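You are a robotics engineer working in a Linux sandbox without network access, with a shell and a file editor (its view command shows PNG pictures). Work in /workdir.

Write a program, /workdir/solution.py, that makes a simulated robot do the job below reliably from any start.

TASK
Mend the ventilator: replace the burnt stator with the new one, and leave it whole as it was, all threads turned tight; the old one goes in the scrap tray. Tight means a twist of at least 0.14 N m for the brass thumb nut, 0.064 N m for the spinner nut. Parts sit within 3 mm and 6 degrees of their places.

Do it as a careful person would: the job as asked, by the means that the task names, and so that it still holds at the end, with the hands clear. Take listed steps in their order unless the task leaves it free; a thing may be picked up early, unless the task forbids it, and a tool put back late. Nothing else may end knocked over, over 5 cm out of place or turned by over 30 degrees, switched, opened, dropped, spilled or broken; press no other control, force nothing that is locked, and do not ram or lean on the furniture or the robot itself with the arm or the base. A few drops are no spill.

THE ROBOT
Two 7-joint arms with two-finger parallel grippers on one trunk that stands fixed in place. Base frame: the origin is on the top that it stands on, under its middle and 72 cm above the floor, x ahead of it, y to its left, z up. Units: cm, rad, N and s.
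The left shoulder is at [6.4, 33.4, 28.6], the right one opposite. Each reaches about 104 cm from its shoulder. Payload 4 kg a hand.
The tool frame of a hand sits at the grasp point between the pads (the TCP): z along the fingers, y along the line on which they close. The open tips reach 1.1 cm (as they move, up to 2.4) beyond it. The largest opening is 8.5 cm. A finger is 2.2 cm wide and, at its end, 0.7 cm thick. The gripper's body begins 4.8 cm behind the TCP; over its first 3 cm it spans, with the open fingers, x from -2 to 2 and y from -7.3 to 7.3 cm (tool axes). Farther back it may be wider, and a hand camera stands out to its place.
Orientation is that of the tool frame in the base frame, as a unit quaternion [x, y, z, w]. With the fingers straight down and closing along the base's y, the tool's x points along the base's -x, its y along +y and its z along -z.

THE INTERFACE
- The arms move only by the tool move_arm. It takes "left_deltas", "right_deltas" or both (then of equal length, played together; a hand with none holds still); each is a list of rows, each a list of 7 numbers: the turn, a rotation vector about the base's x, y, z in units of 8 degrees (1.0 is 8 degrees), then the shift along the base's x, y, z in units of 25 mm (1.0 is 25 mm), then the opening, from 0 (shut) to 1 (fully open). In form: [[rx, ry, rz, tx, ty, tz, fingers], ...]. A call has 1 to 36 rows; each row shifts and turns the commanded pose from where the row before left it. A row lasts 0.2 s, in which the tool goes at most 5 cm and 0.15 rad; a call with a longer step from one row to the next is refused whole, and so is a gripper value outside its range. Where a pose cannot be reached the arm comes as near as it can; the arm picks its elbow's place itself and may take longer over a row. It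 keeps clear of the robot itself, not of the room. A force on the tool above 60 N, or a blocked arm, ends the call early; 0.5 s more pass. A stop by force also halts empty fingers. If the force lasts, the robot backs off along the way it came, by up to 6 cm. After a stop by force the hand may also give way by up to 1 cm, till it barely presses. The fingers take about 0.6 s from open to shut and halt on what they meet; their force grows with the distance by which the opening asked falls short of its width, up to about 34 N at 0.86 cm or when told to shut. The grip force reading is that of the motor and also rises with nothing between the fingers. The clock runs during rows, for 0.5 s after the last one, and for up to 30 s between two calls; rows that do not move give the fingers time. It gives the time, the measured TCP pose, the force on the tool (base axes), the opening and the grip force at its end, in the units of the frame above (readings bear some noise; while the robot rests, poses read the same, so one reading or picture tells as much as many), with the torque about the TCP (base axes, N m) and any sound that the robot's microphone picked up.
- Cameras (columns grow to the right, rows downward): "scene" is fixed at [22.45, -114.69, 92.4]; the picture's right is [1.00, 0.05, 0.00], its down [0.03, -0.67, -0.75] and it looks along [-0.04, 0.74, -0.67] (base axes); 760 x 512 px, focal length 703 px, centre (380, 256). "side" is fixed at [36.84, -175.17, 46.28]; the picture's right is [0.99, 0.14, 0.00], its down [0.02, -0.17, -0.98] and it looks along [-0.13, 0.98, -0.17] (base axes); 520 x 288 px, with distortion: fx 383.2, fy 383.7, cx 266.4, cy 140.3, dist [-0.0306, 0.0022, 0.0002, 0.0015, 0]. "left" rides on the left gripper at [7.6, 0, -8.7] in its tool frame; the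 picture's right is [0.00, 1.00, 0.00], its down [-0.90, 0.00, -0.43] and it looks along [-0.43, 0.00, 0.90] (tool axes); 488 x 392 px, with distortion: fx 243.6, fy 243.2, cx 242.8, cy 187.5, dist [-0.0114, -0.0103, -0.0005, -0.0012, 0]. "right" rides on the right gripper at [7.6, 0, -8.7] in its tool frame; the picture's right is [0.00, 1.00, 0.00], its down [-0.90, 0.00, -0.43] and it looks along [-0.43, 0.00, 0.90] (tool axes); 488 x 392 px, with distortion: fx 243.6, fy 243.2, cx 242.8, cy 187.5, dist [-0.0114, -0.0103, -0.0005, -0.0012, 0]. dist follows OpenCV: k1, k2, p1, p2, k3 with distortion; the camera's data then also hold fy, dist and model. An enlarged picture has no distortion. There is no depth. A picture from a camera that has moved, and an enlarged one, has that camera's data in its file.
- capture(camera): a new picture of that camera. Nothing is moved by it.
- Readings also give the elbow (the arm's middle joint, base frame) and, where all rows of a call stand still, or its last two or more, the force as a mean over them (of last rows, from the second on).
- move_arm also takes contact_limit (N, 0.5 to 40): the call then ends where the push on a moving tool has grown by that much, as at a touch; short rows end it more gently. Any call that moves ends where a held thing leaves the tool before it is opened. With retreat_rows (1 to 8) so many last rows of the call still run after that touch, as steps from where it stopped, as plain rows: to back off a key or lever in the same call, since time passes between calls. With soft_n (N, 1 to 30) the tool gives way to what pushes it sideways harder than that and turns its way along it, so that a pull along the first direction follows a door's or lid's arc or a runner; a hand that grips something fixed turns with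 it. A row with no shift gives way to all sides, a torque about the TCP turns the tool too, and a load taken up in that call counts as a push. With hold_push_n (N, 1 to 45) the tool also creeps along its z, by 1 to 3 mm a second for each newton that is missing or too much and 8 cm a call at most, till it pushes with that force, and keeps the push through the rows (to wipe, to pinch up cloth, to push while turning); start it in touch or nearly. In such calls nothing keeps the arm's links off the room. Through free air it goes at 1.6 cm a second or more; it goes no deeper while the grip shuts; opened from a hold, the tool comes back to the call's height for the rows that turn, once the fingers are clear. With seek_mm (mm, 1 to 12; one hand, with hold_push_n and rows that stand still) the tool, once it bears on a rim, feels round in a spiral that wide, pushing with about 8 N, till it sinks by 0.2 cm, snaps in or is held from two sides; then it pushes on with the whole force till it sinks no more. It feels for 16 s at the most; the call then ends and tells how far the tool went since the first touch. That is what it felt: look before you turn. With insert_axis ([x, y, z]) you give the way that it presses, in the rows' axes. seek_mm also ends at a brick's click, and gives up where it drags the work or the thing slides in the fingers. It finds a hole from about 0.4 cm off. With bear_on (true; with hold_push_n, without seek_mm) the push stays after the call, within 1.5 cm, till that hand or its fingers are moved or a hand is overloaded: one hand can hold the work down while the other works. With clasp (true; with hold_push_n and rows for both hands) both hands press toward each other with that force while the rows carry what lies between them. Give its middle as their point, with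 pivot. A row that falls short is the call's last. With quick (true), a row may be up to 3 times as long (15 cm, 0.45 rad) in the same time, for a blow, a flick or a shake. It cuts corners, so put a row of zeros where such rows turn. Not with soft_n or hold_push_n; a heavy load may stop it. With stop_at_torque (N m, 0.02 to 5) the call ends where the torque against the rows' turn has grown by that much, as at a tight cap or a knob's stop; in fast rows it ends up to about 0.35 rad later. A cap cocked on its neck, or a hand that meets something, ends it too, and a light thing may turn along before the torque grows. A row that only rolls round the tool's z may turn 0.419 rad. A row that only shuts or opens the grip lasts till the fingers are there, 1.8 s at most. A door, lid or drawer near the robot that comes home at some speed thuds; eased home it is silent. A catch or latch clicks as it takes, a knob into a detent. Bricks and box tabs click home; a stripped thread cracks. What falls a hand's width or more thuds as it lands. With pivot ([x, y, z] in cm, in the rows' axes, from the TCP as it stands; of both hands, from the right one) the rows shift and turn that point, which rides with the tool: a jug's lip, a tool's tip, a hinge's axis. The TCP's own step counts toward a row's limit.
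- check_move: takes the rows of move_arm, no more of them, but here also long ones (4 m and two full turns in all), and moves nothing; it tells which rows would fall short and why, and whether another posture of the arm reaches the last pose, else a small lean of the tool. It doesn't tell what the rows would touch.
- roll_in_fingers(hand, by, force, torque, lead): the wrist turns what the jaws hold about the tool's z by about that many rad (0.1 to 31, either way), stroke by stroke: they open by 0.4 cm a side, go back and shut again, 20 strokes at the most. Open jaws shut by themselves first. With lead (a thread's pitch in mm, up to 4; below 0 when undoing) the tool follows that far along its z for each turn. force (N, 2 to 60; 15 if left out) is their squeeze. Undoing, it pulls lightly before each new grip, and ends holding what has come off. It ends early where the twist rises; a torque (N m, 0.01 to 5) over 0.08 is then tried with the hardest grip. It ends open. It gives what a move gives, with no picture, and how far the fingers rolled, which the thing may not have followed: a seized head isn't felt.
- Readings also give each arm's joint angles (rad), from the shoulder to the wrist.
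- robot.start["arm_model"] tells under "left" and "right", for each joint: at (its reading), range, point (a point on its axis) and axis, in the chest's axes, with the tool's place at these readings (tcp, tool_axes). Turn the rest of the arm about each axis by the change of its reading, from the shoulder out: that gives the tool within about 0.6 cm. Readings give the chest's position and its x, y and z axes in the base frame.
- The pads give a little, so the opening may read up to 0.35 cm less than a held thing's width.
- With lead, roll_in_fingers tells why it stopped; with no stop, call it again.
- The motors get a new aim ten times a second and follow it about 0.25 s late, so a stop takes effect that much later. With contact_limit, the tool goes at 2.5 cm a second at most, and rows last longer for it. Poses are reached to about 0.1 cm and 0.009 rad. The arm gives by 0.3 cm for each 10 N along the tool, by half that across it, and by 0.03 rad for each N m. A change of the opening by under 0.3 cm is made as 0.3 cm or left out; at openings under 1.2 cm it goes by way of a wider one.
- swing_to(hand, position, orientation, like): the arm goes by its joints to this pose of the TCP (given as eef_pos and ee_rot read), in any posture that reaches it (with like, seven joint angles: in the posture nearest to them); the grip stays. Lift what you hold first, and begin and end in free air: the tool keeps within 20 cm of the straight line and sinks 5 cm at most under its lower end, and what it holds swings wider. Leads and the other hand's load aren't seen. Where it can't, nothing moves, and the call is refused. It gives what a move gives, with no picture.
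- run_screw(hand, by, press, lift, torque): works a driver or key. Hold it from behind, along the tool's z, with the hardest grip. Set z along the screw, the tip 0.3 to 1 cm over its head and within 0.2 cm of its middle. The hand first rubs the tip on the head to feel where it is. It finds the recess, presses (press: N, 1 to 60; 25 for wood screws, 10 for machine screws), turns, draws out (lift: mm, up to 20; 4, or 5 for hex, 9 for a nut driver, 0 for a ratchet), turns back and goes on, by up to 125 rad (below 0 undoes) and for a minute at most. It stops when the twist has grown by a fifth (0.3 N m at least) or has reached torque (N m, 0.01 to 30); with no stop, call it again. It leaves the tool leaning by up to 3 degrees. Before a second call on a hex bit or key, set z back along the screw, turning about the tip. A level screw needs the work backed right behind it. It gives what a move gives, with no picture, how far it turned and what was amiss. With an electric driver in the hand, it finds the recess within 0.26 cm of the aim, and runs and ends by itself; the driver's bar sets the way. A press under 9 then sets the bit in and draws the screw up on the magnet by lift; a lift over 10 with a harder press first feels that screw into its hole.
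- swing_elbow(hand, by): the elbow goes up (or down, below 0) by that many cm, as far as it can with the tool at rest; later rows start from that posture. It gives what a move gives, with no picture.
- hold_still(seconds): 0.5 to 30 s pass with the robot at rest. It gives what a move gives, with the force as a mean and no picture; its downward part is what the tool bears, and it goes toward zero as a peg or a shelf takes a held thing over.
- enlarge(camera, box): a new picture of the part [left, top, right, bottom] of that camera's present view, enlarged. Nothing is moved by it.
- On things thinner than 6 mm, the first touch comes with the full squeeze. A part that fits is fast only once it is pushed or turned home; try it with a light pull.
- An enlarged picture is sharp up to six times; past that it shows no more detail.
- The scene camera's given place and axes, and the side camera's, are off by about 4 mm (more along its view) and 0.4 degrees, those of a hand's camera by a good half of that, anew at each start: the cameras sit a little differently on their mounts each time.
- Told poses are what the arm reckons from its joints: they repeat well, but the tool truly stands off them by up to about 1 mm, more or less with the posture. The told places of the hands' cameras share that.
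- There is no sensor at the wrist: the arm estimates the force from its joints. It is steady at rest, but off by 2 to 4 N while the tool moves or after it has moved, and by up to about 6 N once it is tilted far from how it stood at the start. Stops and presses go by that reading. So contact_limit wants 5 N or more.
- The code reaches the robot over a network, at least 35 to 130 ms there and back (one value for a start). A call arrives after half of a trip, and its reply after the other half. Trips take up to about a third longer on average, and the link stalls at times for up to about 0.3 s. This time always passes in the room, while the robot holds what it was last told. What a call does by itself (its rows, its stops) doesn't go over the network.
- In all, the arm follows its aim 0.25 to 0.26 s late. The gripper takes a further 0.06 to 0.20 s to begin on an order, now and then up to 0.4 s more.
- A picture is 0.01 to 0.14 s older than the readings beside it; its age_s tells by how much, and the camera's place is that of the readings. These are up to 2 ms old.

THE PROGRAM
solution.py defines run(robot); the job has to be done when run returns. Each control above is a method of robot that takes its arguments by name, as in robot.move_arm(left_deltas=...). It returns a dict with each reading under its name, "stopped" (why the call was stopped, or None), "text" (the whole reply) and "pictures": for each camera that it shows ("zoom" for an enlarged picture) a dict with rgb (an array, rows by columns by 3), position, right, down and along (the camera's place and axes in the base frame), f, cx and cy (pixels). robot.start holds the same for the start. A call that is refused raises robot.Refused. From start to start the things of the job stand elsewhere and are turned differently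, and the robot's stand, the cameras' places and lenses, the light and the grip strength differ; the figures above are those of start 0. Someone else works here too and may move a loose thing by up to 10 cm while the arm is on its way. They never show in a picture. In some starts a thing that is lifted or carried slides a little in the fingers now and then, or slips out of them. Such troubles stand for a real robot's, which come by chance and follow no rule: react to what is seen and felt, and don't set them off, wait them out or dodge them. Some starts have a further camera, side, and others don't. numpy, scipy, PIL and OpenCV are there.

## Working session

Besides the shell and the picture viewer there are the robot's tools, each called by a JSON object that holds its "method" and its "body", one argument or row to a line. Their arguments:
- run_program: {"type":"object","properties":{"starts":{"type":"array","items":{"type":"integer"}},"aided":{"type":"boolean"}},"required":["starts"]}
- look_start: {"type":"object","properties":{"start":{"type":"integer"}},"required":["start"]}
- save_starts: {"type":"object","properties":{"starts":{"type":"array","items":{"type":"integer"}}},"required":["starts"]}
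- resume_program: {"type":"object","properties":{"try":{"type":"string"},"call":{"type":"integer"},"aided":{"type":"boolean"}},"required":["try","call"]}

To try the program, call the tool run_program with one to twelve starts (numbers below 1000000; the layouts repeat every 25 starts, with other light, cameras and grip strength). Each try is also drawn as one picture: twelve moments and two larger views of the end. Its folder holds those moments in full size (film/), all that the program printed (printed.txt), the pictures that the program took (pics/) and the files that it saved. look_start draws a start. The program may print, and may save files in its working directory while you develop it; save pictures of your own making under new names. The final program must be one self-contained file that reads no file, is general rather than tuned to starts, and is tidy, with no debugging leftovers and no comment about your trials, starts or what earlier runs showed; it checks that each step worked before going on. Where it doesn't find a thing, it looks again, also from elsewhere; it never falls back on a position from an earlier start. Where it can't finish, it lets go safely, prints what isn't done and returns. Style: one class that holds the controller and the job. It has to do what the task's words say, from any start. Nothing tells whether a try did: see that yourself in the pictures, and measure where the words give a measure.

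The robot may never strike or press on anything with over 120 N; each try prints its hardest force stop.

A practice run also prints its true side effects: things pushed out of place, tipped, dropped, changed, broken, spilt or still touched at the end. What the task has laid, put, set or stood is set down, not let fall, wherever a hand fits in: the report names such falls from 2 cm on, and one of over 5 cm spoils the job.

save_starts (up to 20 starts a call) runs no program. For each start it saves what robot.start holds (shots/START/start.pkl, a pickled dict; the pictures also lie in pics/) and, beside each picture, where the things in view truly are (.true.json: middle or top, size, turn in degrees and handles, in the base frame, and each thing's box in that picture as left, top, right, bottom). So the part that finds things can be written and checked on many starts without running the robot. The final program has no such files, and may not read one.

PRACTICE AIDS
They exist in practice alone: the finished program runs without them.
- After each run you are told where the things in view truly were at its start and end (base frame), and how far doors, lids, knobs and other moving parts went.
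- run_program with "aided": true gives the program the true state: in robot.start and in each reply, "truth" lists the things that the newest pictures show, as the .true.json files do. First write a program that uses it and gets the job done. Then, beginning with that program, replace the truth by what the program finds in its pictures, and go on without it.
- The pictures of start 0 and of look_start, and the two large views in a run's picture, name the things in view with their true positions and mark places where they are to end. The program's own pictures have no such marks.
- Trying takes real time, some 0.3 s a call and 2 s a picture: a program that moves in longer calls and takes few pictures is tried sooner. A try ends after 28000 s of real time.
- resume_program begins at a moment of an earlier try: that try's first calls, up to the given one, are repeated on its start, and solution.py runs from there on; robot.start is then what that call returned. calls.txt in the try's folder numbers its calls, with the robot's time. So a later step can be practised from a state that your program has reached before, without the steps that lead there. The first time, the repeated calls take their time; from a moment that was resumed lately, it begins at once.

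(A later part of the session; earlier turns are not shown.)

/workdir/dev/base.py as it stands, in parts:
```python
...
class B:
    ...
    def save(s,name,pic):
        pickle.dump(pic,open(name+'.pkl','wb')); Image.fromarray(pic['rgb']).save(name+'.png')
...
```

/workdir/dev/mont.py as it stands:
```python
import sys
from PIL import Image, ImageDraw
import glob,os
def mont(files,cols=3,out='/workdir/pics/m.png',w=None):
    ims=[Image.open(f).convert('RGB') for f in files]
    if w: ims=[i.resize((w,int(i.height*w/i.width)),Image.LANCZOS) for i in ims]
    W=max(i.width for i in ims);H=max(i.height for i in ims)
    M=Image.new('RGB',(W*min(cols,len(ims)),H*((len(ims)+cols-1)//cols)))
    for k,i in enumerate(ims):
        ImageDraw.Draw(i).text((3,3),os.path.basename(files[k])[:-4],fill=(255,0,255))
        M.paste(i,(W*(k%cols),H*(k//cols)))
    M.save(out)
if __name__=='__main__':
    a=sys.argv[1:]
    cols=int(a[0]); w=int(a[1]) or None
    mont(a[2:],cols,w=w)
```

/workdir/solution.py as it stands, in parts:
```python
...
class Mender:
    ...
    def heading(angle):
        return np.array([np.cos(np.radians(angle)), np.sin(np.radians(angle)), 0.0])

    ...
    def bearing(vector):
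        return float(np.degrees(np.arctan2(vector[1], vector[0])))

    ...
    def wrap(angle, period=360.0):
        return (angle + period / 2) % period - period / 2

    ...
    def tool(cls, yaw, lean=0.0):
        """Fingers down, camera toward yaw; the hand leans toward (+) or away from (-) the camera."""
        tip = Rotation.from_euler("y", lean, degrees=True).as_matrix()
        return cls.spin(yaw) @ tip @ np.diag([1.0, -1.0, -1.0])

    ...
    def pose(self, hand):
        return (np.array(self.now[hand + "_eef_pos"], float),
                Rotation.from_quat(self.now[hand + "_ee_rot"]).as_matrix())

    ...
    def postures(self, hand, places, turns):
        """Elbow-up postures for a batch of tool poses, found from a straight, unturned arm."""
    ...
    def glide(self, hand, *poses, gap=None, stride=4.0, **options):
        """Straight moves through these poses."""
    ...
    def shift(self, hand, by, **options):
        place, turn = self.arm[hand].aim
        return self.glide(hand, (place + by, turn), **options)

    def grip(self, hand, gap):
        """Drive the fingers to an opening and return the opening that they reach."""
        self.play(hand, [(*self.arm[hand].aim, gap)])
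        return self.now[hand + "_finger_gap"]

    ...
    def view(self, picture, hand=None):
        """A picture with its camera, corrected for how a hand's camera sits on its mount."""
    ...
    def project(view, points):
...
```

View /workdir/pics/m.png

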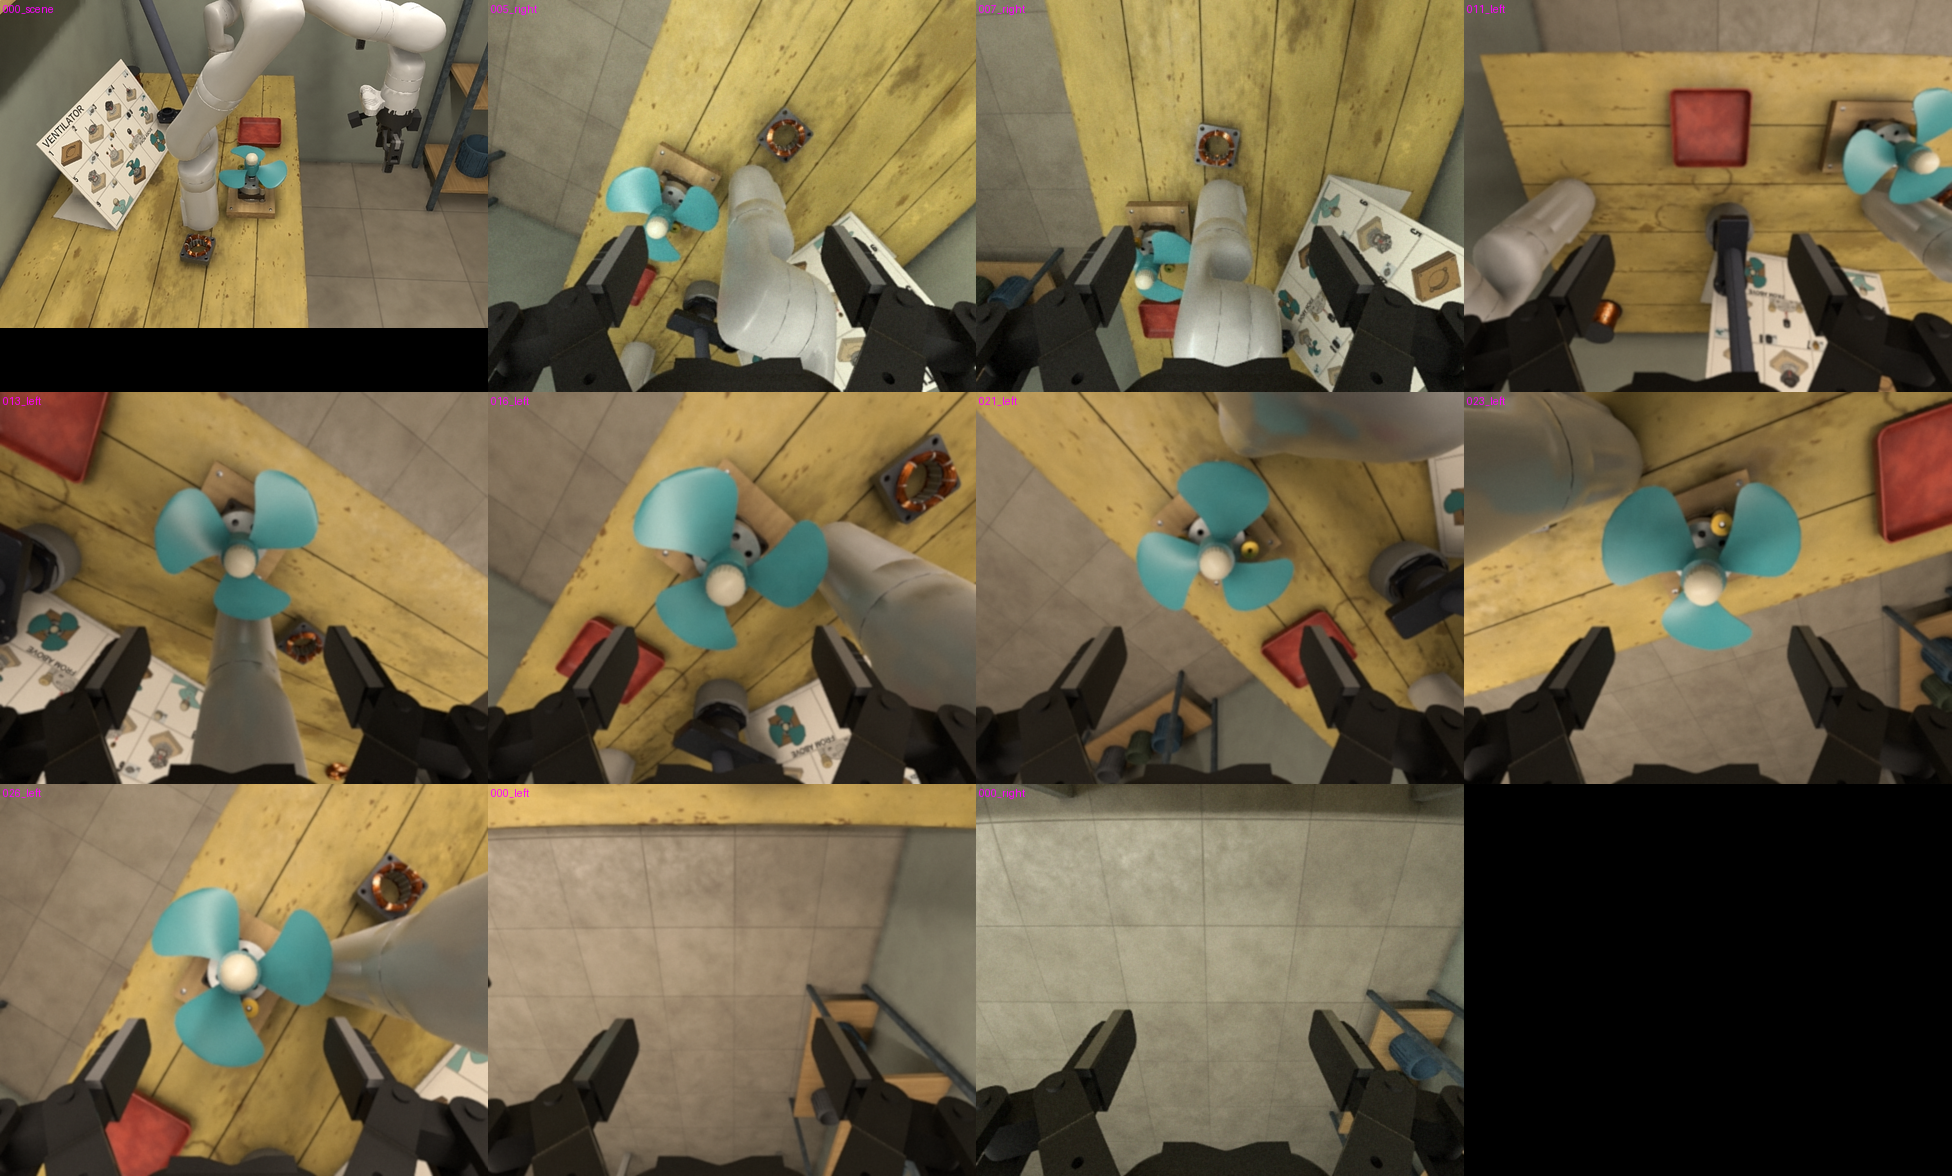

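```bash
cd /workdir && python3 -c "
import json
for t in json.load(open('shots/0/pics/000_scene.true.json'))['things']: print(t)
" | cut -c1-300; tail -n 12 runs/014_start8/printed.txt | cut -c1-250; tail -n 5 runs/014_start8/calls.txt | cut -c1-200; sed -n '/^def run/,$p' runs/014_start8/solution.py
```

```text
{'name': 'rear motor shell', 'centre': [19.2, -25.0, 5.0], 'size': [7.4, 7.4, 7.6], 'yaw': 90.0, 'tilt': 0, 'foot_top_z': [1.2, 8.8], 'box': [377, 311, 412, 316]}
{'name': 'new stator', 'centre': [6.7, -45.2, 2.2], 'size': [7.4, 7.4, 4.3], 'yaw': 171.0, 'tilt': 0, 'foot_top_z': [0.0, 4.3], 'box': [280, 365, 336, 415]}
{'name': 'front motor shell', 'centre': [19.2, -25.0, 7.0], 'size': [7.4, 7.4, 3.6], 'yaw': 90.0, 'tilt': 0, 'foot_top_z': [5.2, 8.8], 'box': [373, 273, 413, 305]}
{'name': 'fan impeller', 'centre': [19.6, -24.5, 12.1], 'size': [17.9, 18.0, 3.4], 'yaw': 90.0, 'tilt': 0, 'foot_top_z': [10.4, 13.8], 'box': [341, 227, 447, 294]}
{'name': 'dust collar', 'centre': [19.2, -25.0, 9.5], 'size': [2.1, 2.1, 1.4], 'yaw': 90.0, 'tilt': 0, 'foot_top_z': [8.8, 10.2], 'box': [386, 274, 398, 278]}
{'name': 'brass thumb nut', 'centre': [22.1, -27.9, 8.3], 'size': [2.2, 2.2, 1.8], 'yaw': 90.0, 'tilt': 0, 'foot_top_z': [7.4, 9.2], 'box': [402, 282, 413, 295]}
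{'name': 'brass thumb nut', 'centre': [16.3, -22.1, 8.3], 'size': [2.2, 2.2, 1.8], 'yaw': 90.0, 'tilt': 0, 'foot_top_z': [7.4, 9.2], 'box': [370, 257, 380, 265]}
{'name': 'spinner nut', 'centre': [19.2, -25.0, 15.0], 'size': [3.2, 3.2, 2.3], 'yaw': 90.0, 'tilt': 0, 'foot_top_z': [13.8, 16.1], 'box': [383, 239, 402, 258]}
{'name': 'burnt stator', 'centre': [19.2, -25.0, 4.3], 'size': [7.4, 7.4, 4.3], 'yaw': 90.0, 'tilt': 0, 'foot_top_z': [2.2, 6.5], 'box': [370, 294, 413, 312]}
{'name': 'scrap tray', 'top': [20.7, 4.0, 0.4], 'size': [12.4, 12.4], 'yaw': -90.0}
    TRUTH rear motor shell [14.0, -9.9, 5.3] 91.0 4 [1.2, 9.4]
    TRUTH cage rotor [13.8, -9.9, 7.9] 127.0 4 [1.5, 14.3]
    TRUTH burnt stator [13.9, -9.9, 7.0] 91.0 1 [4.7, 9.2]
  t 664.4 [13.99, -10.02, 10.17] yaw 0.5 F [1.3, -1.8, -8.2] T [0.36, -0.14, -0.49] gap 7.41 36.8 None []
    TRUTH rear motor shell [14.0, -10.0, 5.2] 90.0 3 [1.2, 9.2]
    TRUTH cage rotor [13.9, -10.1, 7.8] 127.0 3 [1.4, 14.1]
    TRUTH burnt stator [13.8, -10.0, 9.2] 91.0 1 [7.0, 11.5]
  t 669.8 [14.19, -10.13, 19.2] yaw 0.1 F [-0.7, -1.1, -8.9] T [0.14, 0.05, -0.27] gap 7.41 36.5 None []
    TRUTH rear motor shell [14.1, -10.0, 5.0] 90.0 0 [1.2, 8.8]
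    TRUTH cage rotor [14.1, -10.0, 7.6] 126.0 0 [1.4, 13.8]
    TRUTH burnt stator [14.0, -10.1, 18.3] 90.0 1 [16.0, 20.5]
  t 671.8 [24.12, -20.03, 18.88] yaw -0.1 F [-0.4, -2.5, -8.2] T [0.15, 0.14, -0.25] gap 7.41 37.0 None []
224 669.9 s capture
225 670.1 s enlarge
226 671.8 s move_arm
227 671.9 s capture
228 672.1 s enlarge
def run(robot):
    b=B(robot); h='left'; o='right'
    F=np.array([14.2,-10,0])
    A=F+[2.93,-2.93,0]; Bn=F+[-2.93,2.93,0]
    b.go(h,A+[0,0,11.1],tool(-45),g=0.38)
    b.go(h,A+[0,0,11.1],tool(-45),g=0.1)
    see(b,A+[0,0,9],'w0',4,h)
    for z in (11.5,12.5,17): b.go(h,A+[0,0,z],tool(-45),step=0.4); truth(b.last,'thumb')
    see(b,A+[0,0,8],'w1',4)
    put(b,h,[24,-2],tool(-45),4.5,2.5,0.38)
    b.go(h,Bn+[0,0,18],tool(-93),g=0.36)
    b.go(h,Bn+[0,0,10.6],tool(-93),step=1,contact_limit=8)
    b.go(h,Bn+[0,0,10.6],tool(-93))
    for i in range(8):
        strokes(b,h,3,1,2.85/8.5,1.6/8.5,0.07); truth(b.last,'thumb')
    b.go(h,Bn+[0,0,11.1],tool(-45),g=0.38)
    b.go(h,Bn+[0,0,11.1],tool(-45),g=0.1)
    see(b,Bn+[0,0,9],'w2',4,h)
    for z in (11.5,12.5,17): b.go(h,Bn+[0,0,z],tool(-45),step=0.4); truth(b.last,'thumb','front')
    put(b,h,[24,-8],tool(-45),4.5,2.5,0.38)
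    b.go(h,F+[-7.6,0,19],tool(0),g=0.4); see(b,F+[0,0,8],'w3',7,h)
    b.go(h,F+[0,0,19],tool(45),g=0.4)
    b.go(h,F+[0,0,10.05],tool(45),step=1,contact_limit=8)
    b.go(h,F+[0,0,10.05],tool(45),g=0.1)
    b.cap(h,'w4')
    for z in (10.6,11.5,13,20): b.go(h,F+[0,0,z],tool(45),step=0.4); truth(b.last,'rotor','shell','burnt')
    see(b,F+[0,0,9],'w5',10)
    put(b,h,[14.5,3.5],tool(45),6.5,4,0.4)
    b.go(h,F+[-7.6,0,19],tool(0),g=1); see(b,F+[0,0,6],'w6',7,h)
    b.go(h,F+[0,0,19],tool(0),g=1); see(b,F+[0,0,6],'w7',7,h)
    R=tool(0,30,0)
    b.go(h,F+[0,0,17],R); b.cap(h,'w8')
    b.go(h,F+[0,0,5.0],R,step=1,contact_limit=8)
    see(b,F+[0,0,9],'w9',10); b.cap(h,'wa')
    b.go(h,F+[0,0,5.0],R,g=0.5)
    for z in (5.5,6.5,8,10,19): b.go(h,F+[0,0,z],R,step=0.4); truth(b.last,'rotor','rear','burnt')
    b.cap(h,'wb'); see(b,F+[0,0,7],'wc',10)
    b.go(h,F+[10,-10,19],R); b.cap(h,'wd'); see(b,F+[0,0,5],'we',6)
```

```bash
cd /workdir && python3 dev/mont.py 4 488 runs/014_start8/w[0-9a-e].png runs/007_start8/overz.png
```

```text
(no output)
```

View /workdir/pics/m.png

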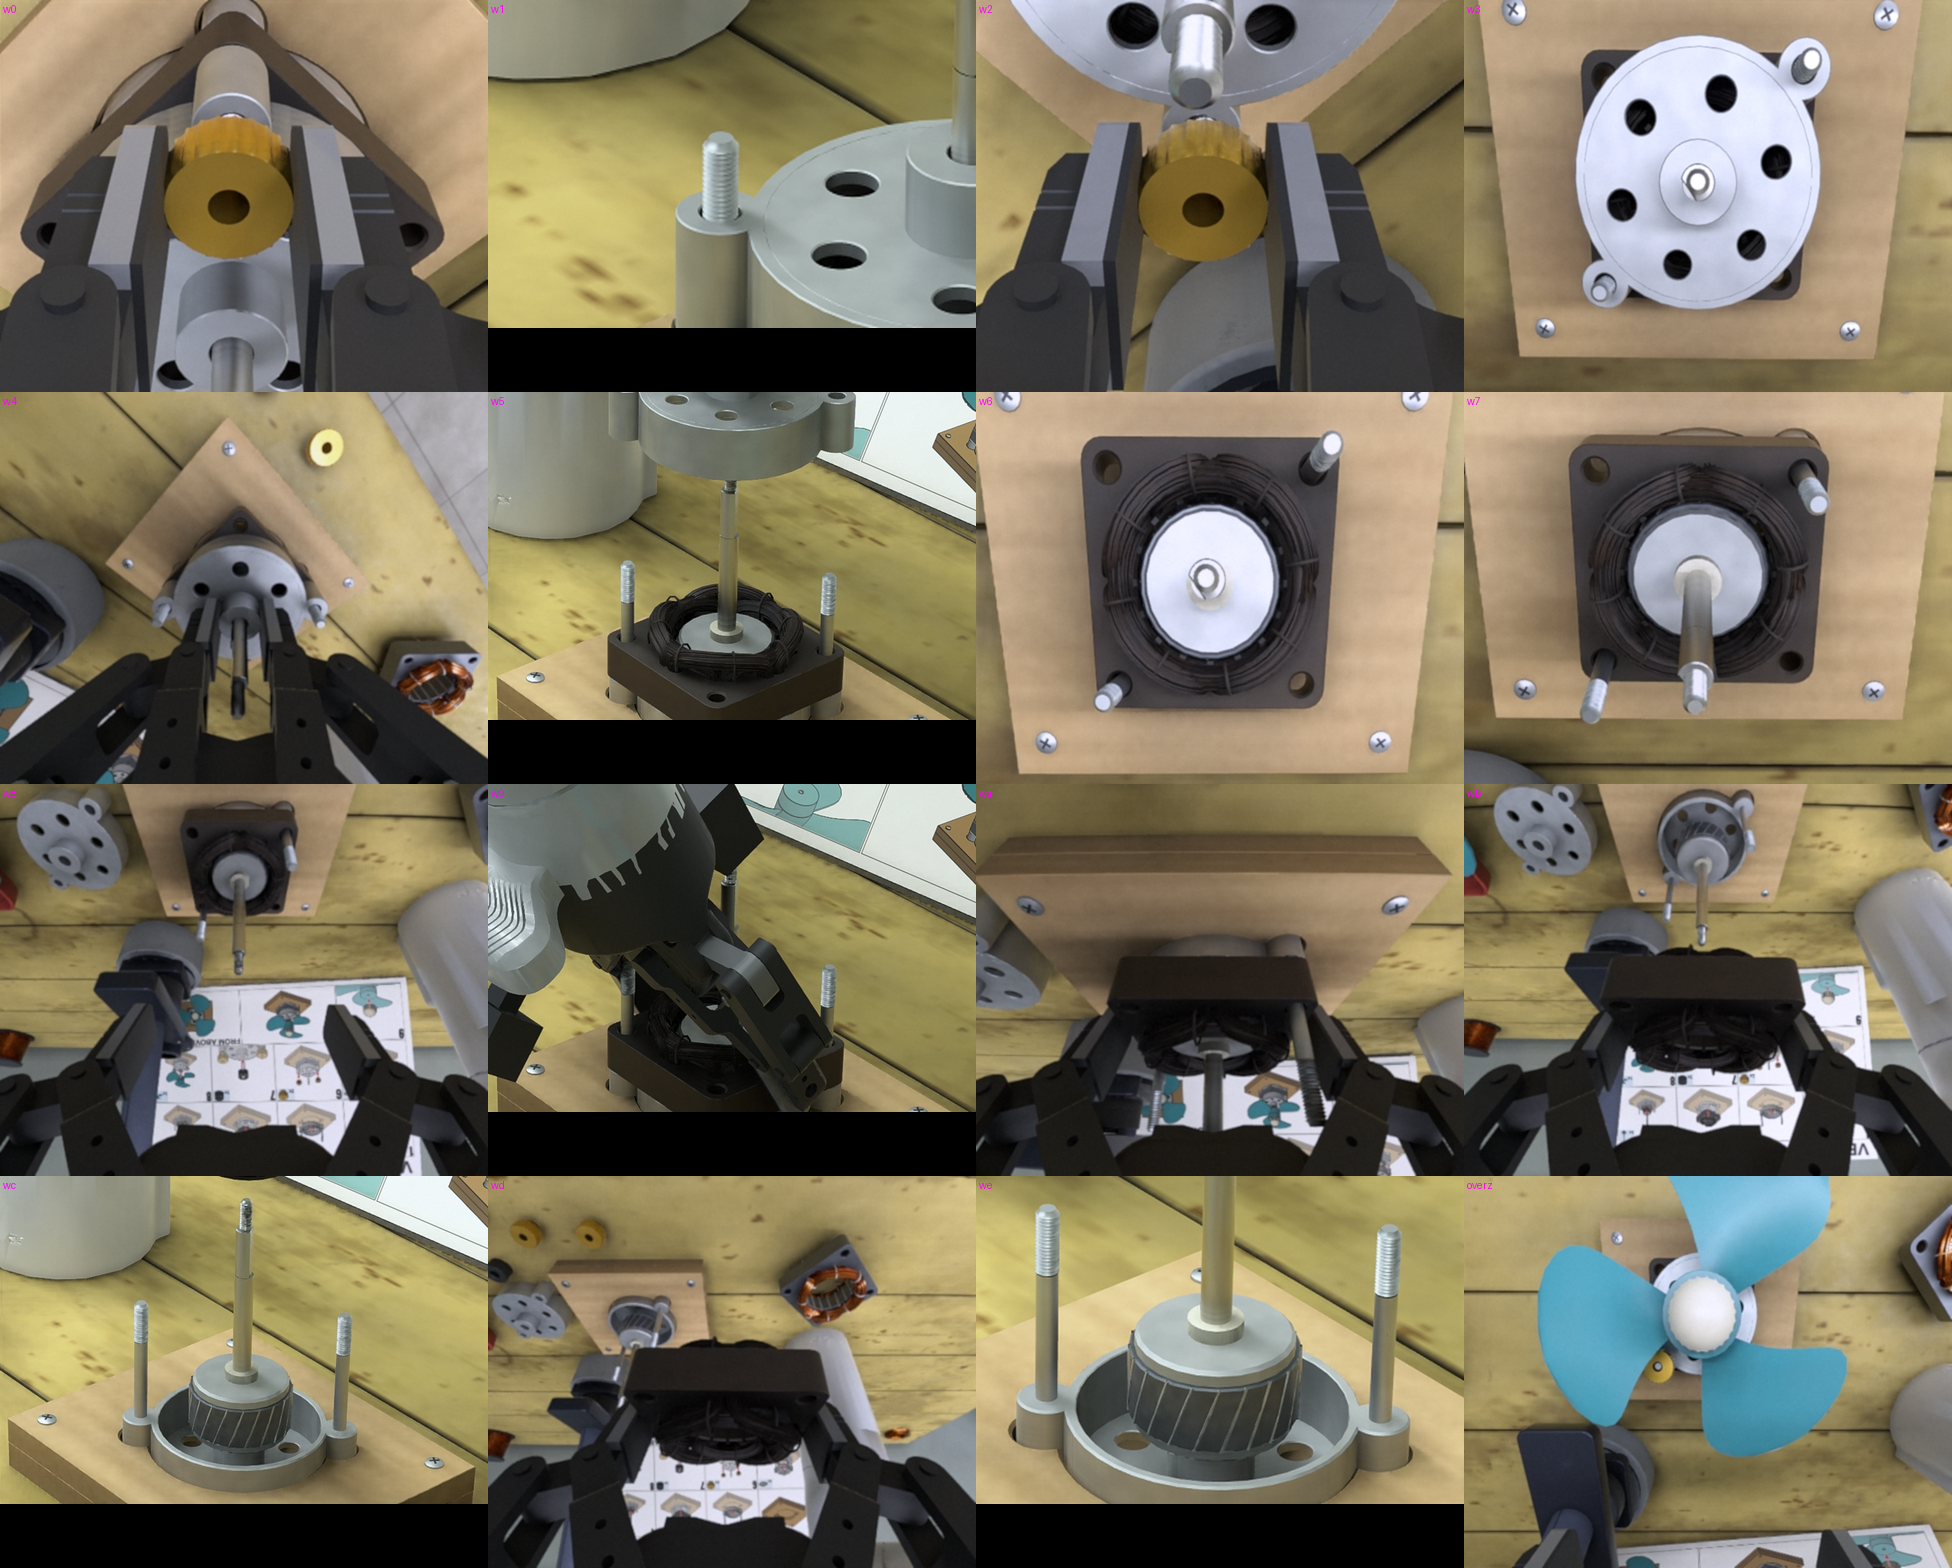

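```bash
cd /workdir && cat > dev/exp.py <<'EOF'
import pickle
from PIL import Image
class X(Mender):
    def outline(self,name,thing): return [thing]
    def log(s,h,tag=''):
        r=s.now; R=s.pose(h)[1]
        extra=[l for l in r['text'].split('\n') if not any(l.startswith(k) for k in ('left_','right_','chest','time','left joints','right joints'))]
        print(tag,'t',r['time'],r[h+'_eef_pos'],'yaw',round(s.bearing(R[:,0]),1),'F',r[h+'_force'],'T',r[h+'_wrist_torque'],'gap',r[h+'_finger_gap'],r['stopped'],extra if extra else '')
    def tr(s,*names):
        out=[t for t in s.now.get('truth',[]) if any(n in t['name'] for n in names)]
        print('    ',' | '.join('%s %s y%s t%s'%(t['name'][:9],t.get('centre'),t['yaw'],t.get('tilt')) for t in out)); return out
    def keep(s,name,pic):
        pickle.dump(pic,open(name+'.pkl','wb')); Image.fromarray(pic['rgb']).save(name+'.png')
    def cap(s,cam,name=None):
        s.now=s.robot.capture(camera=cam)
        if name: s.keep(name,s.now['pictures'][cam])
        return s.now['pictures'][cam]
    def see(s,P,name,half,cam='scene'):
        pic=s.cap(cam); v=s.view(pic); u=s.project(v,P); w=half*pic['f']/((np.array(P)-pic['position'])@pic['along']); H,W=pic['rgb'].shape[:2]; hh=w*H/W
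        r=s.robot.enlarge(camera=cam,box=[int(max(0,u[0]-w)),int(max(0,u[1]-hh)),int(min(W,u[0]+w)),int(min(H,u[1]+hh))]); s.keep(name,r['pictures']['zoom'])
    def to(s,h,p,R=None,**k):
        return s.glide(h,(np.array(p,float),s.arm[h].aim[1] if R is None else R),**k)
    def sw(s,h,p,R):
        p=np.array(p,float); q,ok=s.postures(h,p[None],R[None])
        s.now=s.robot.swing_to(hand=h,position=p.tolist(),orientation=Rotation.from_matrix(R).as_quat().tolist(),like=q[0].tolist()); s.arm[h].aim=(p,R); print('swing',ok,s.now[h+'_joint angles'])
    def roll(s,h,by,**k):
        s.now=s.robot.roll_in_fingers(hand=h,by=by,**k); s.arm[h].aim=s.pose(h); s.arm[h].gap=s.now[h+'_finger_gap']; s.log(h,'roll')
EOF
cat > dev/e1.py <<'EOF'
def run(robot):
    m=X(robot); l,r='left','right'; F=np.array([14.2,-10,0]); U=m.UP
    m.arm[l].gap=5.0; m.arm[r].gap=8.5
    m.to(l,[13,-24,18.9]); m.to(l,[13,-24,4]); m.to(l,[13,-24,2],stride=0.3,contact_limit=6); m.log(l,'old down'); m.grip(l,8.5)
    m.to(l,[13,-24,22]); m.to(l,[30,15,30],m.tool(-45))
    m.cap('scene'); t=m.tr('new')[0]; c=np.array(t['centre']); c[2]=0; a=m.wrap(t['yaw'],90); 
    R=m.tool(a+180,-60); G=c+1.8*m.heading(a)+U*3.05
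    m.sw(r,G+[10,0,22],R); m.to(r,G+U*12,gap=8.5); m.cap(r,'a0'); m.to(r,G+U*3); m.to(r,G,stride=0.5,contact_limit=8); m.log(r,'at new'); m.cap(r,'a1')
    m.grip(r,5); m.log(r,'gripped'); m.to(r,G+U*2,stride=0.5); m.to(r,G+U*15); m.cap(r,'a2'); m.log(r,'lifted'); m.tr('new')
    R=m.tool(180,-60); G=F+[1.8,0,5.2]
    m.to(r,G+U*13,R); m.cap(r,'a3'); t=m.tr('new','rear','rotor')
    m.to(r,G+U*6); m.cap(r,'a4'); m.tr('new','rear','rotor'); m.see(F+U*9,'a5',9)
    for k,d in enumerate([(0,0),(0.2,0),(0,0.2),(-0.3,0),(0,-0.4),(0,0)]):
        d=np.r_[d,0]
        m.to(r,G+d+U*6); m.to(r,G+d-U*0.3,stride=0.3,contact_limit=7); m.log(r,'ins %s'%d); m.cap(r,'b%d'%k); m.tr('new','rear','rotor')
        if k<5: m.to(r,np.r_[m.arm[r].aim[0][:2],11.2],stride=0.5); m.tr('new','rear','rotor')
    m.see(F+U*6,'a6',9)
    m.grip(r,8.5); m.shift(r,np.array([6,0,3.5])); m.shift(r,np.array([15,-15,15])); m.cap('scene'); m.tr('new','rear','rotor','front','thumb')
EOF
cat src/*.py dev/exp.py dev/e1.py > solution.py && python3 -c "import solution"
```

```text
(no output)
```

{"method": "resume_program", "body": {
  "try": "014_start8",
  "call": 228,
  "aided": true
}}

```text
start 8: the program crashed; ended at 708 s after 17 calls; force stops 0; side effects: fan stator is still touched; picture: runs/016_start8/film.png
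truly, at the start (base frame, cm): rear motor shell middle [14.2, -10.0, 5.0], turned 90.0 degrees; new stator middle [18.9, -30.2, 2.2], turned 135.0 degrees; front motor shell middle [14.2, -10.0, 7.0], turned 90.0 degrees; fan impeller middle [14.6, -9.5, 12.1], turned 90.0 degrees; dust collar middle [14.2, -10.0, 9.5], turned 90.0 degrees; brass thumb nut middle [17.1, -12.9, 8.3], turned 90.0 degrees; spinner nut middle [14.2, -10.0, 15.0], turned 90.0 degrees; burnt stator middle [14.2, -10.0, 4.3], turned 90.0 degrees; scrap tray top [15.7, 19.0, 0.4], turned -90.0 degrees
truly, at the end (base frame, cm): rear motor shell middle [13.8, -10.0, 6.2], turned 91.0 degrees; new stator middle [19.0, -30.3, 17.1], turned 135.0 degrees; cage rotor middle [13.9, -9.9, 8.8], turned 127.0 degrees; front motor shell middle [14.5, 3.4, 1.8], turned 90.0 degrees; fan impeller middle [17.2, 19.2, 4.0], turned 126.0 degrees; dust collar middle [20.0, 3.9, 0.7], turned 91.0 degrees; brass thumb nut middle [24.0, -2.1, 0.9], turned -178.0 degrees; brass thumb nut middle [23.9, -7.9, 0.9], turned 171.0 degrees; spinner nut middle [26.1, 3.0, 1.2], turned 88.0 degrees; burnt stator middle [13.0, -24.0, 2.2], turned 72.0 degrees; scrap tray top [15.7, 19.0, 0.4], turned -90.0 degrees; scrap tray middle [15.7, 19.0, 1.3], turned 90.0 degrees; leaflet middle [-18.1, -15.5, 13.3], turned 95.0 degrees
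old down t 677.2 [13.03, -24.0, 3.7] yaw -0.7 F [-2.4, -0.9, -5.5] T [0.08, -0.26, -0.08] gap 7.41 stopped in row 5 (left hand): the force on the tool changed by as much as was asked; the commanded pose now lies on the row's line, as far along as the tool got ["stopped in row 5 (left hand): the force on the tool changed by as much as was asked; the commanded pose now lies on the row's line, as far along as the tool got"]
     new stato [19.0, -30.3, 2.2] y135.0 t0
swing [ True] [-0.501, 0.628, -0.166, 1.735, -0.316, 1.749, 2.777]
at new t 703.8 [20.31, -31.56, 3.03] yaw 134.4 F [-0.2, 0.1, 0.4] T [-0.03, -0.13, 0.36] gap 8.51 None 
gripped t 705.2 [20.32, -31.58, 3.06] yaw 135.2 F [-0.3, 0.0, -0.4] T [0.05, -0.15, 0.41] gap 7.41 None 
Traceback (most recent call last):
  File "solution.py", line 380, in run
    m.grip(r,5); m.log(r,'gripped'); m.to(r,G+U*2,stride=0.5); m.to(r,G+U*15); m.cap(r,'a2'); m.log(r,'lifted'); m.tr('new')
                                                                                              ~~~~~^^^^^^^^^^^^
  File "solution.py", line 350, in log
    r=s.now; R=s.pose(h)[1]
               ~~~~~~^^^
  File "solution.py", line 78, in pose
    return (np.array(self.now[hand + "_eef_pos"], float),
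                     ~~~~~~~~^^^^^^^^^^^^^^^^^^^
KeyError: 'right_eef_pos'
```

```bash
cd /workdir && cat runs/016_start8/calls.txt | tail -20 | tr '\n' ';'; python3 dev/mont.py 4 488 runs/016_start8/film/*.png runs/016_start8/a[0-2].png; ls runs/016_start8/film
```

```text
226 672.5 s move_arm;227 672.6 s capture;228 672.8 s enlarge;229 674.1 s move_arm;230 675.6 s move_arm;231 677.2 s move_arm;232 678.2 s move_arm;233 679.9 s move_arm;234 682.7 s move_arm;235 682.8 s capture;236 698.7 s swing_to;237 700.3 s move_arm;238 700.4 s capture;239 701.8 s move_arm;240 703.8 s move_arm;241 703.9 s capture;242 705.2 s move_arm;243 706.7 s move_arm;244 708.1 s move_arm;245 708.2 s capture;00_492s.png
01_526s.png
02_526s.png
03_559s.png
04_592s.png
05_592s.png
06_624s.png
07_624s.png
08_657s.png
09_683s.png
10_683s.png
11_708s.png
```

View /workdir/pics/m.png

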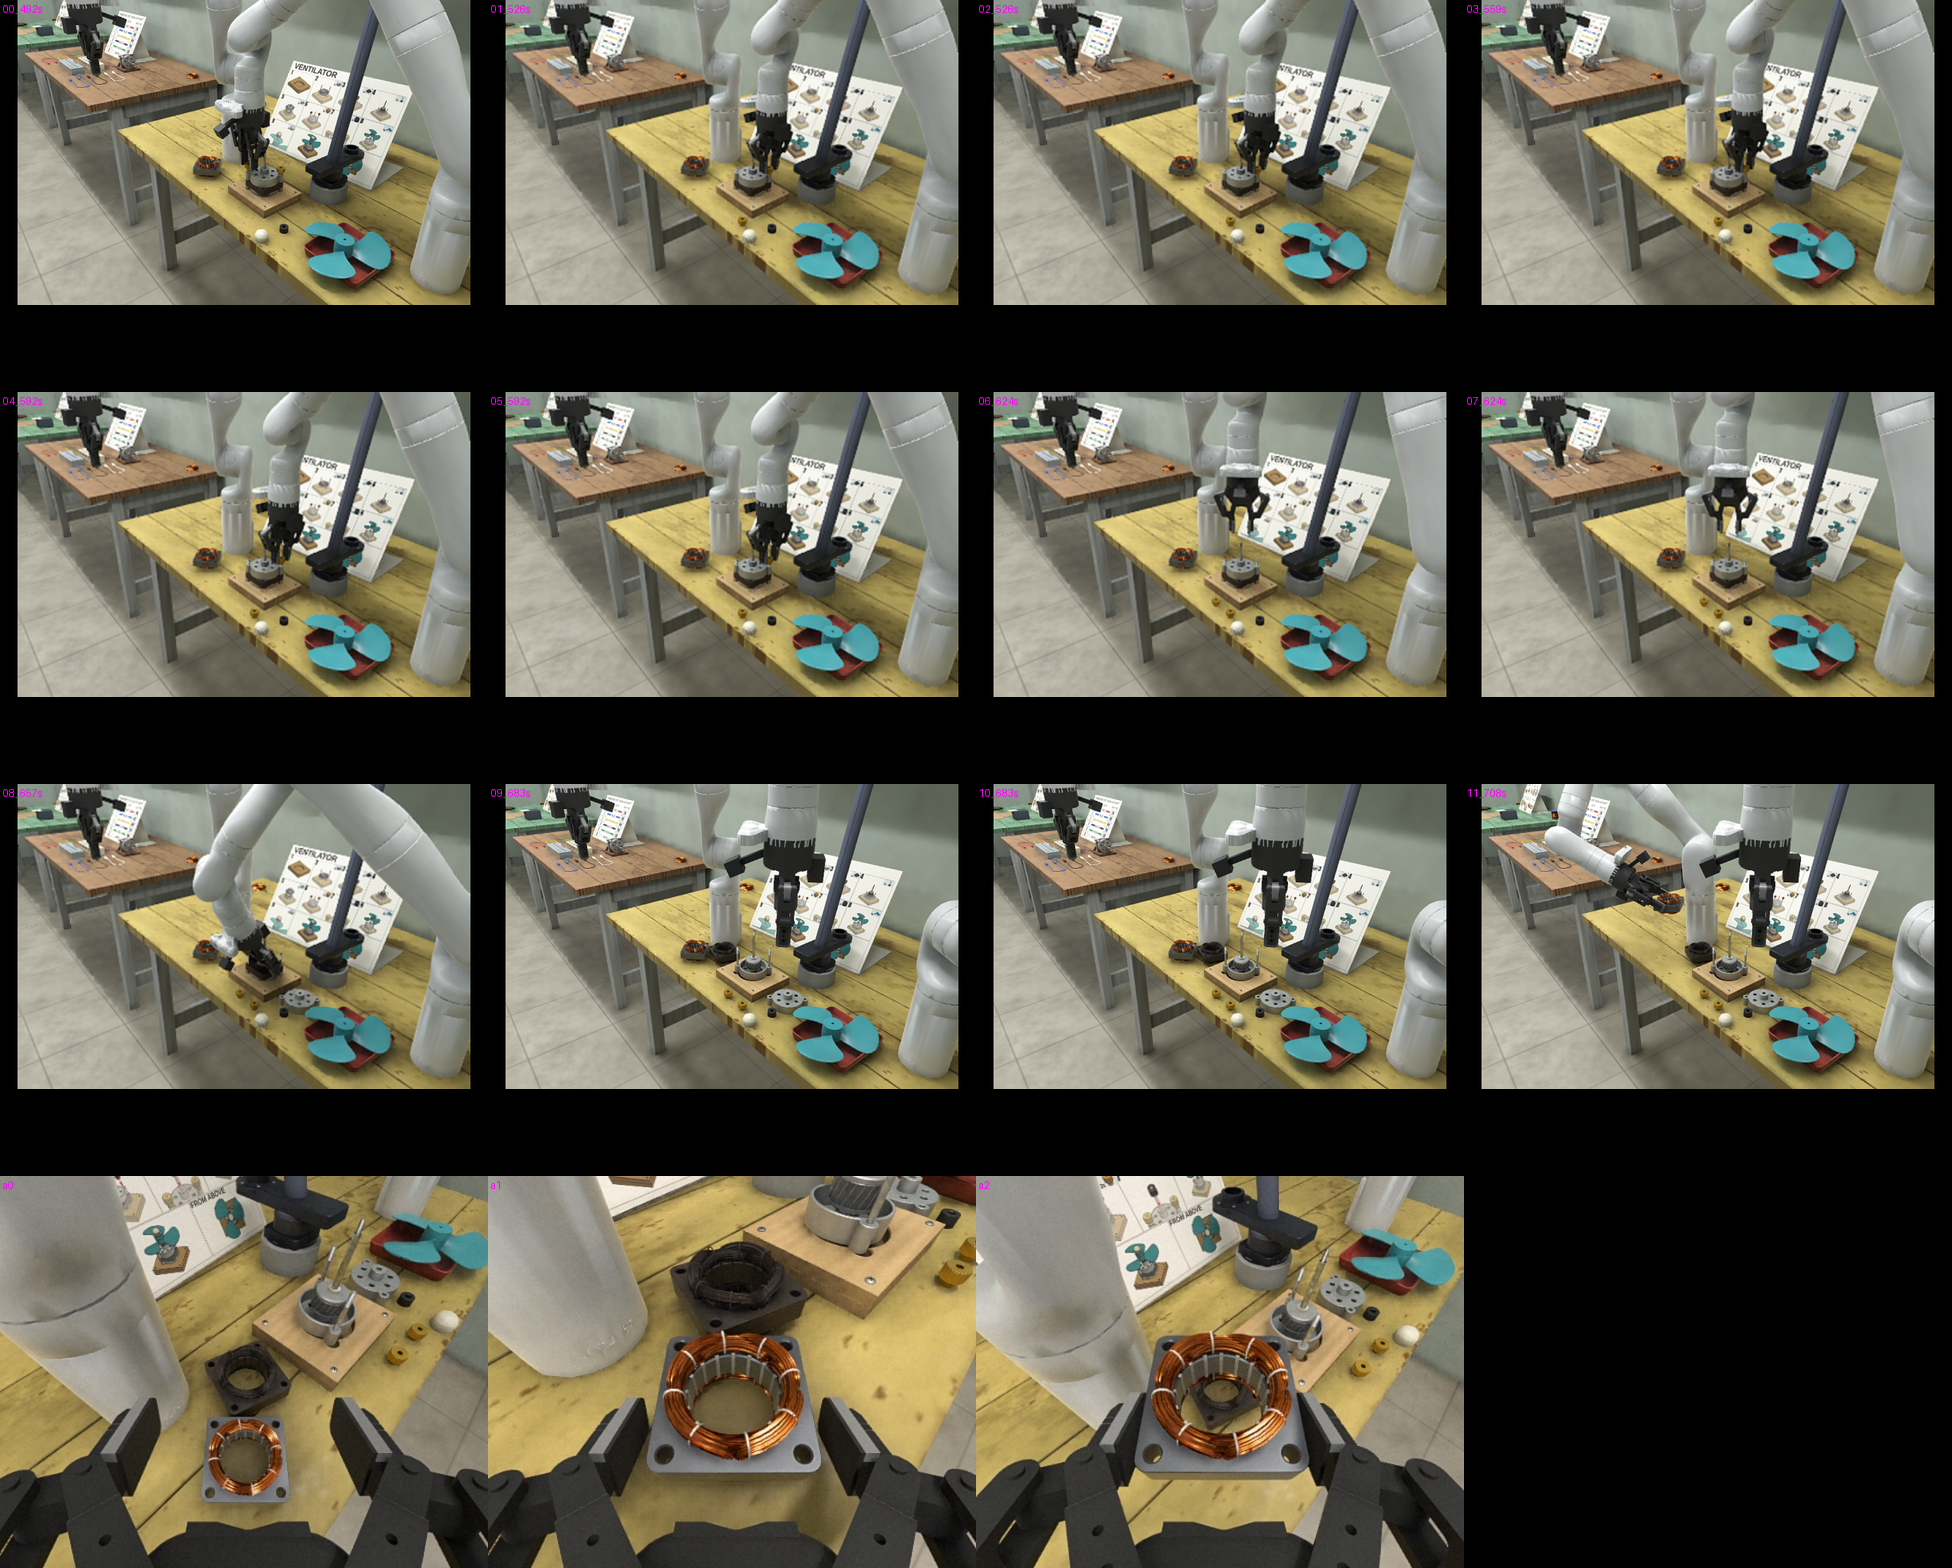

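```bash
cd /workdir && ls runs/016_start8/pics | grep png | tail -12 | tr '\n' ' '; python3 dev/mont.py 4 488 $(ls runs/016_start8/pics/*.png | tail -12 | head -9); sed -n '205,228p' runs/016_start8/calls.txt | tr '\n' ';'; echo;  sed -n '205,228p' runs/014_start8/calls.txt | tr '\n' ';'
```

```text
272_zoom.png 279_scene.png 282_right.png 285_right.png 289_right.png 205 644.7 s move_arm;206 646.3 s move_arm;207 648.3 s move_arm;208 648.4 s capture;209 648.5 s enlarge;210 649.6 s move_arm;211 649.8 s capture;212 649.9 s enlarge;213 651.5 s move_arm;214 651.7 s capture;215 657.5 s move_arm;216 657.6 s enlarge;217 657.9 s capture;218 659.3 s move_arm;219 660.1 s move_arm;220 661.4 s move_arm;221 663.2 s move_arm;222 665.0 s move_arm;223 670.3 s move_arm;224 670.4 s capture;225 670.7 s enlarge;226 672.5 s move_arm;227 672.6 s capture;228 672.8 s enlarge;
205 644.4 s move_arm;206 646.0 s move_arm;207 648.0 s move_arm;208 648.1 s capture;209 648.2 s enlarge;210 649.3 s move_arm;211 649.5 s capture;212 649.6 s enlarge;213 651.3 s move_arm;214 651.4 s capture;215 656.9 s move_arm;216 657.0 s enlarge;217 657.4 s capture;218 658.8 s move_arm;219 659.6 s move_arm;220 660.8 s move_arm;221 662.6 s move_arm;222 664.4 s move_arm;223 669.8 s move_arm;224 669.9 s capture;225 670.1 s enlarge;226 671.8 s move_arm;227 671.9 s capture;228 672.1 s enlarge;
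```

View /workdir/pics/m.png

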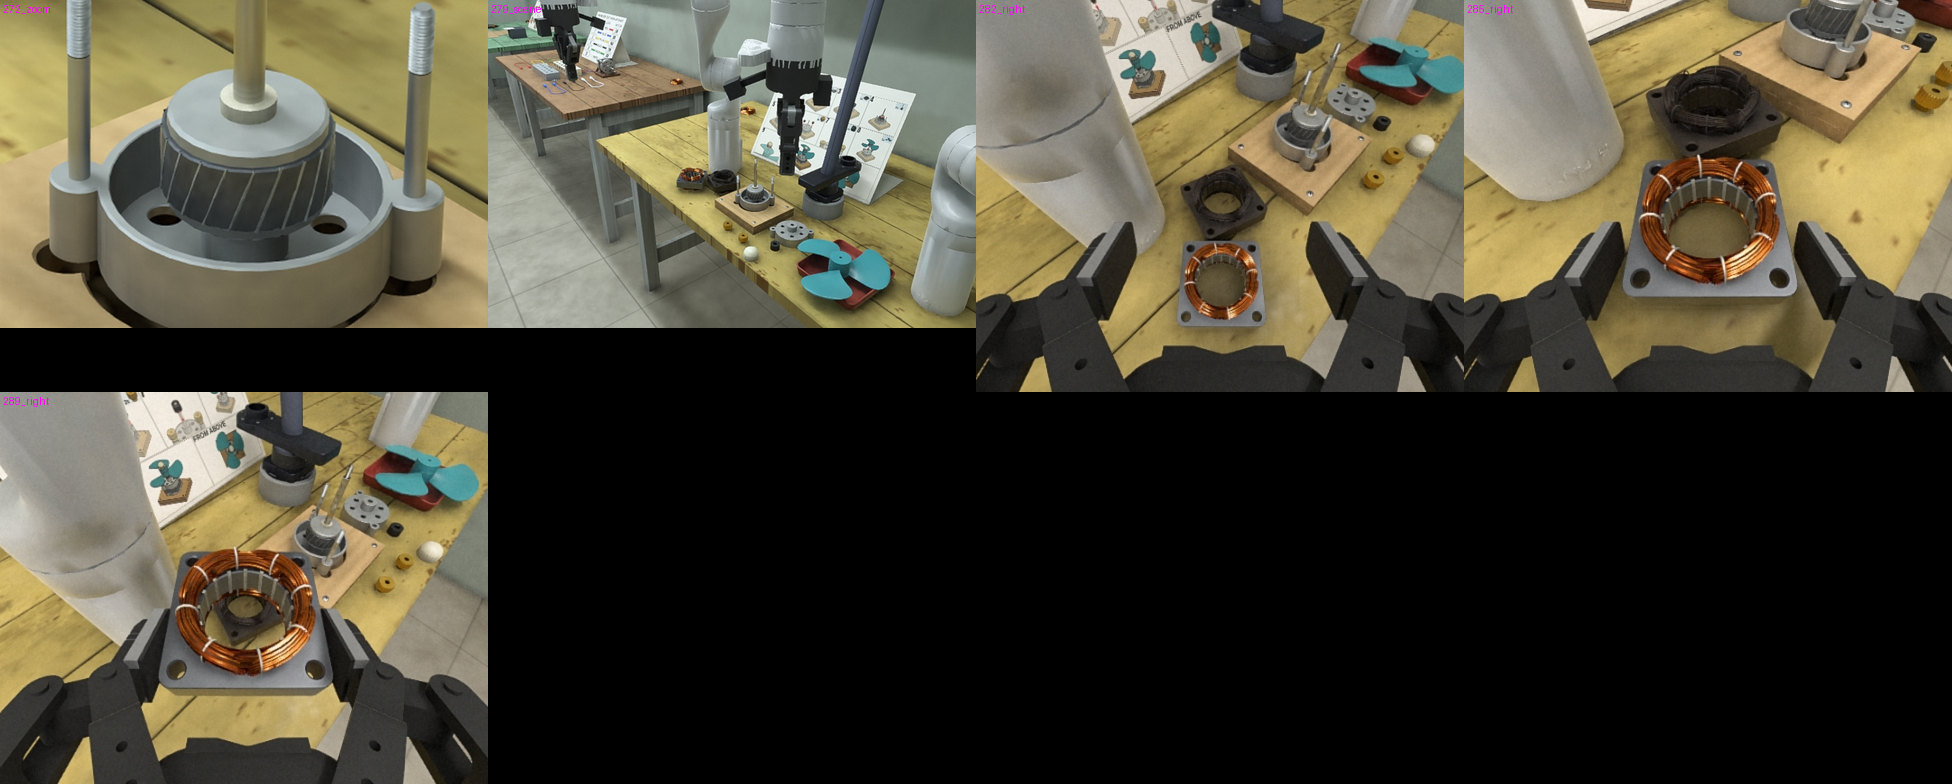

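```bash
cd /workdir && python3 - <<'EOF'
s=open('dev/exp.py').read()
s=s.replace("""        s.now=s.robot.capture(camera=cam)
        if name: s.keep(name,s.now['pictures'][cam])
        return s.now['pictures'][cam]""","""        r=s.robot.capture(camera=cam); s.now=dict(s.now,truth=r.get('truth',[]))
        if name: s.keep(name,r['pictures'][cam])
        return r['pictures'][cam]""")
s=s.replace("r['stopped'],extra if extra else '')","(r['stopped'] or '')[:70],[e[:200] for e in extra if e!=r['stopped']] or '')")
open('dev/exp.py','w').write(s)
EOF
cat > dev/e1.py <<'EOF'
def run(robot):
    m=X(robot); l,r='left','right'; F=np.array([14.2,-10,0]); U=m.UP
    m.arm[l].gap=8.5; m.arm[r].gap=8.5
    m.shift(l,U*10); m.to(l,[30,20,30],m.tool(-45))
    R=m.tool(180,-60); G=F+[1.8,0,5.2]
    m.sw(r,G+[14,-5,20],R); m.to(r,G+[0,0,13]); m.cap(r,'c0'); m.to(r,G+[6,0,9]); m.cap(r,'c1'); m.to(r,G+[6,0,3.5]); m.to(r,G,stride=0.5,contact_limit=8); m.log(r,'at old'); m.cap(r,'c2')
    m.grip(r,5); m.log(r,'gripped'); m.tr('burnt','rear','rotor')
    for z in (0.6,1.5,3,5.5,13): m.to(r,G+U*z,stride=0.3 if z<6 else 2); m.log(r,'lift'); m.tr('burnt','rear','rotor')
    m.cap(r,'c3'); m.to(r,[22,-45,18.2]); m.to(r,[22,-45,4.5]); m.to(r,[22,-45,2],stride=0.3,contact_limit=6); m.log(r,'old down'); m.grip(r,8.5); m.shift(r,U*14)
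    m.cap('scene'); t=m.tr('new')[0]; c=np.array(t['centre']); c[2]=0; a=m.wrap(t['yaw'],90); 
    R=m.tool(a+180,-60); G=c+1.8*m.heading(a)+U*3.05
    m.to(r,G+U*12,R); m.cap(r,'a0'); m.to(r,G+U*3); m.to(r,G,stride=0.5,contact_limit=8); m.log(r,'at new'); m.cap(r,'a1')
    m.grip(r,5); m.log(r,'gripped'); m.to(r,G+U*2,stride=0.5); m.to(r,G+U*15); m.cap(r,'a2'); m.log(r,'lifted'); m.tr('new')
    R=m.tool(180,-60); G=F+[1.8,0,5.2]
    m.to(r,G+U*13,R); m.cap(r,'a3'); t=m.tr('new','rear','rotor')
    m.to(r,G+U*6); m.cap(r,'a4'); m.tr('new','rear','rotor'); m.see(F+U*9,'a5',9)
    for k,d in enumerate([(0,0),(0.2,0),(0,0.2),(-0.3,0),(0,-0.4),(0,0)]):
        d=np.r_[d,0]
        m.to(r,G+d+U*6); m.to(r,G+d-U*0.3,stride=0.3,contact_limit=7); m.log(r,'ins %s'%d); m.cap(r,'b%d'%k); m.tr('new','rear','rotor')
        if k<5: m.to(r,np.r_[m.arm[r].aim[0][:2],11.2],stride=0.5); m.tr('new','rear','rotor')
    m.see(F+U*6,'a6',9)
    m.grip(r,8.5); m.shift(r,np.array([6,0,3.5])); m.shift(r,np.array([15,-15,15])); m.cap('scene'); m.tr('new','rear','rotor','front','thumb')
EOF
cat src/*.py dev/exp.py dev/e1.py > solution.py && python3 -c "import solution"
```

```text
(no output)
```

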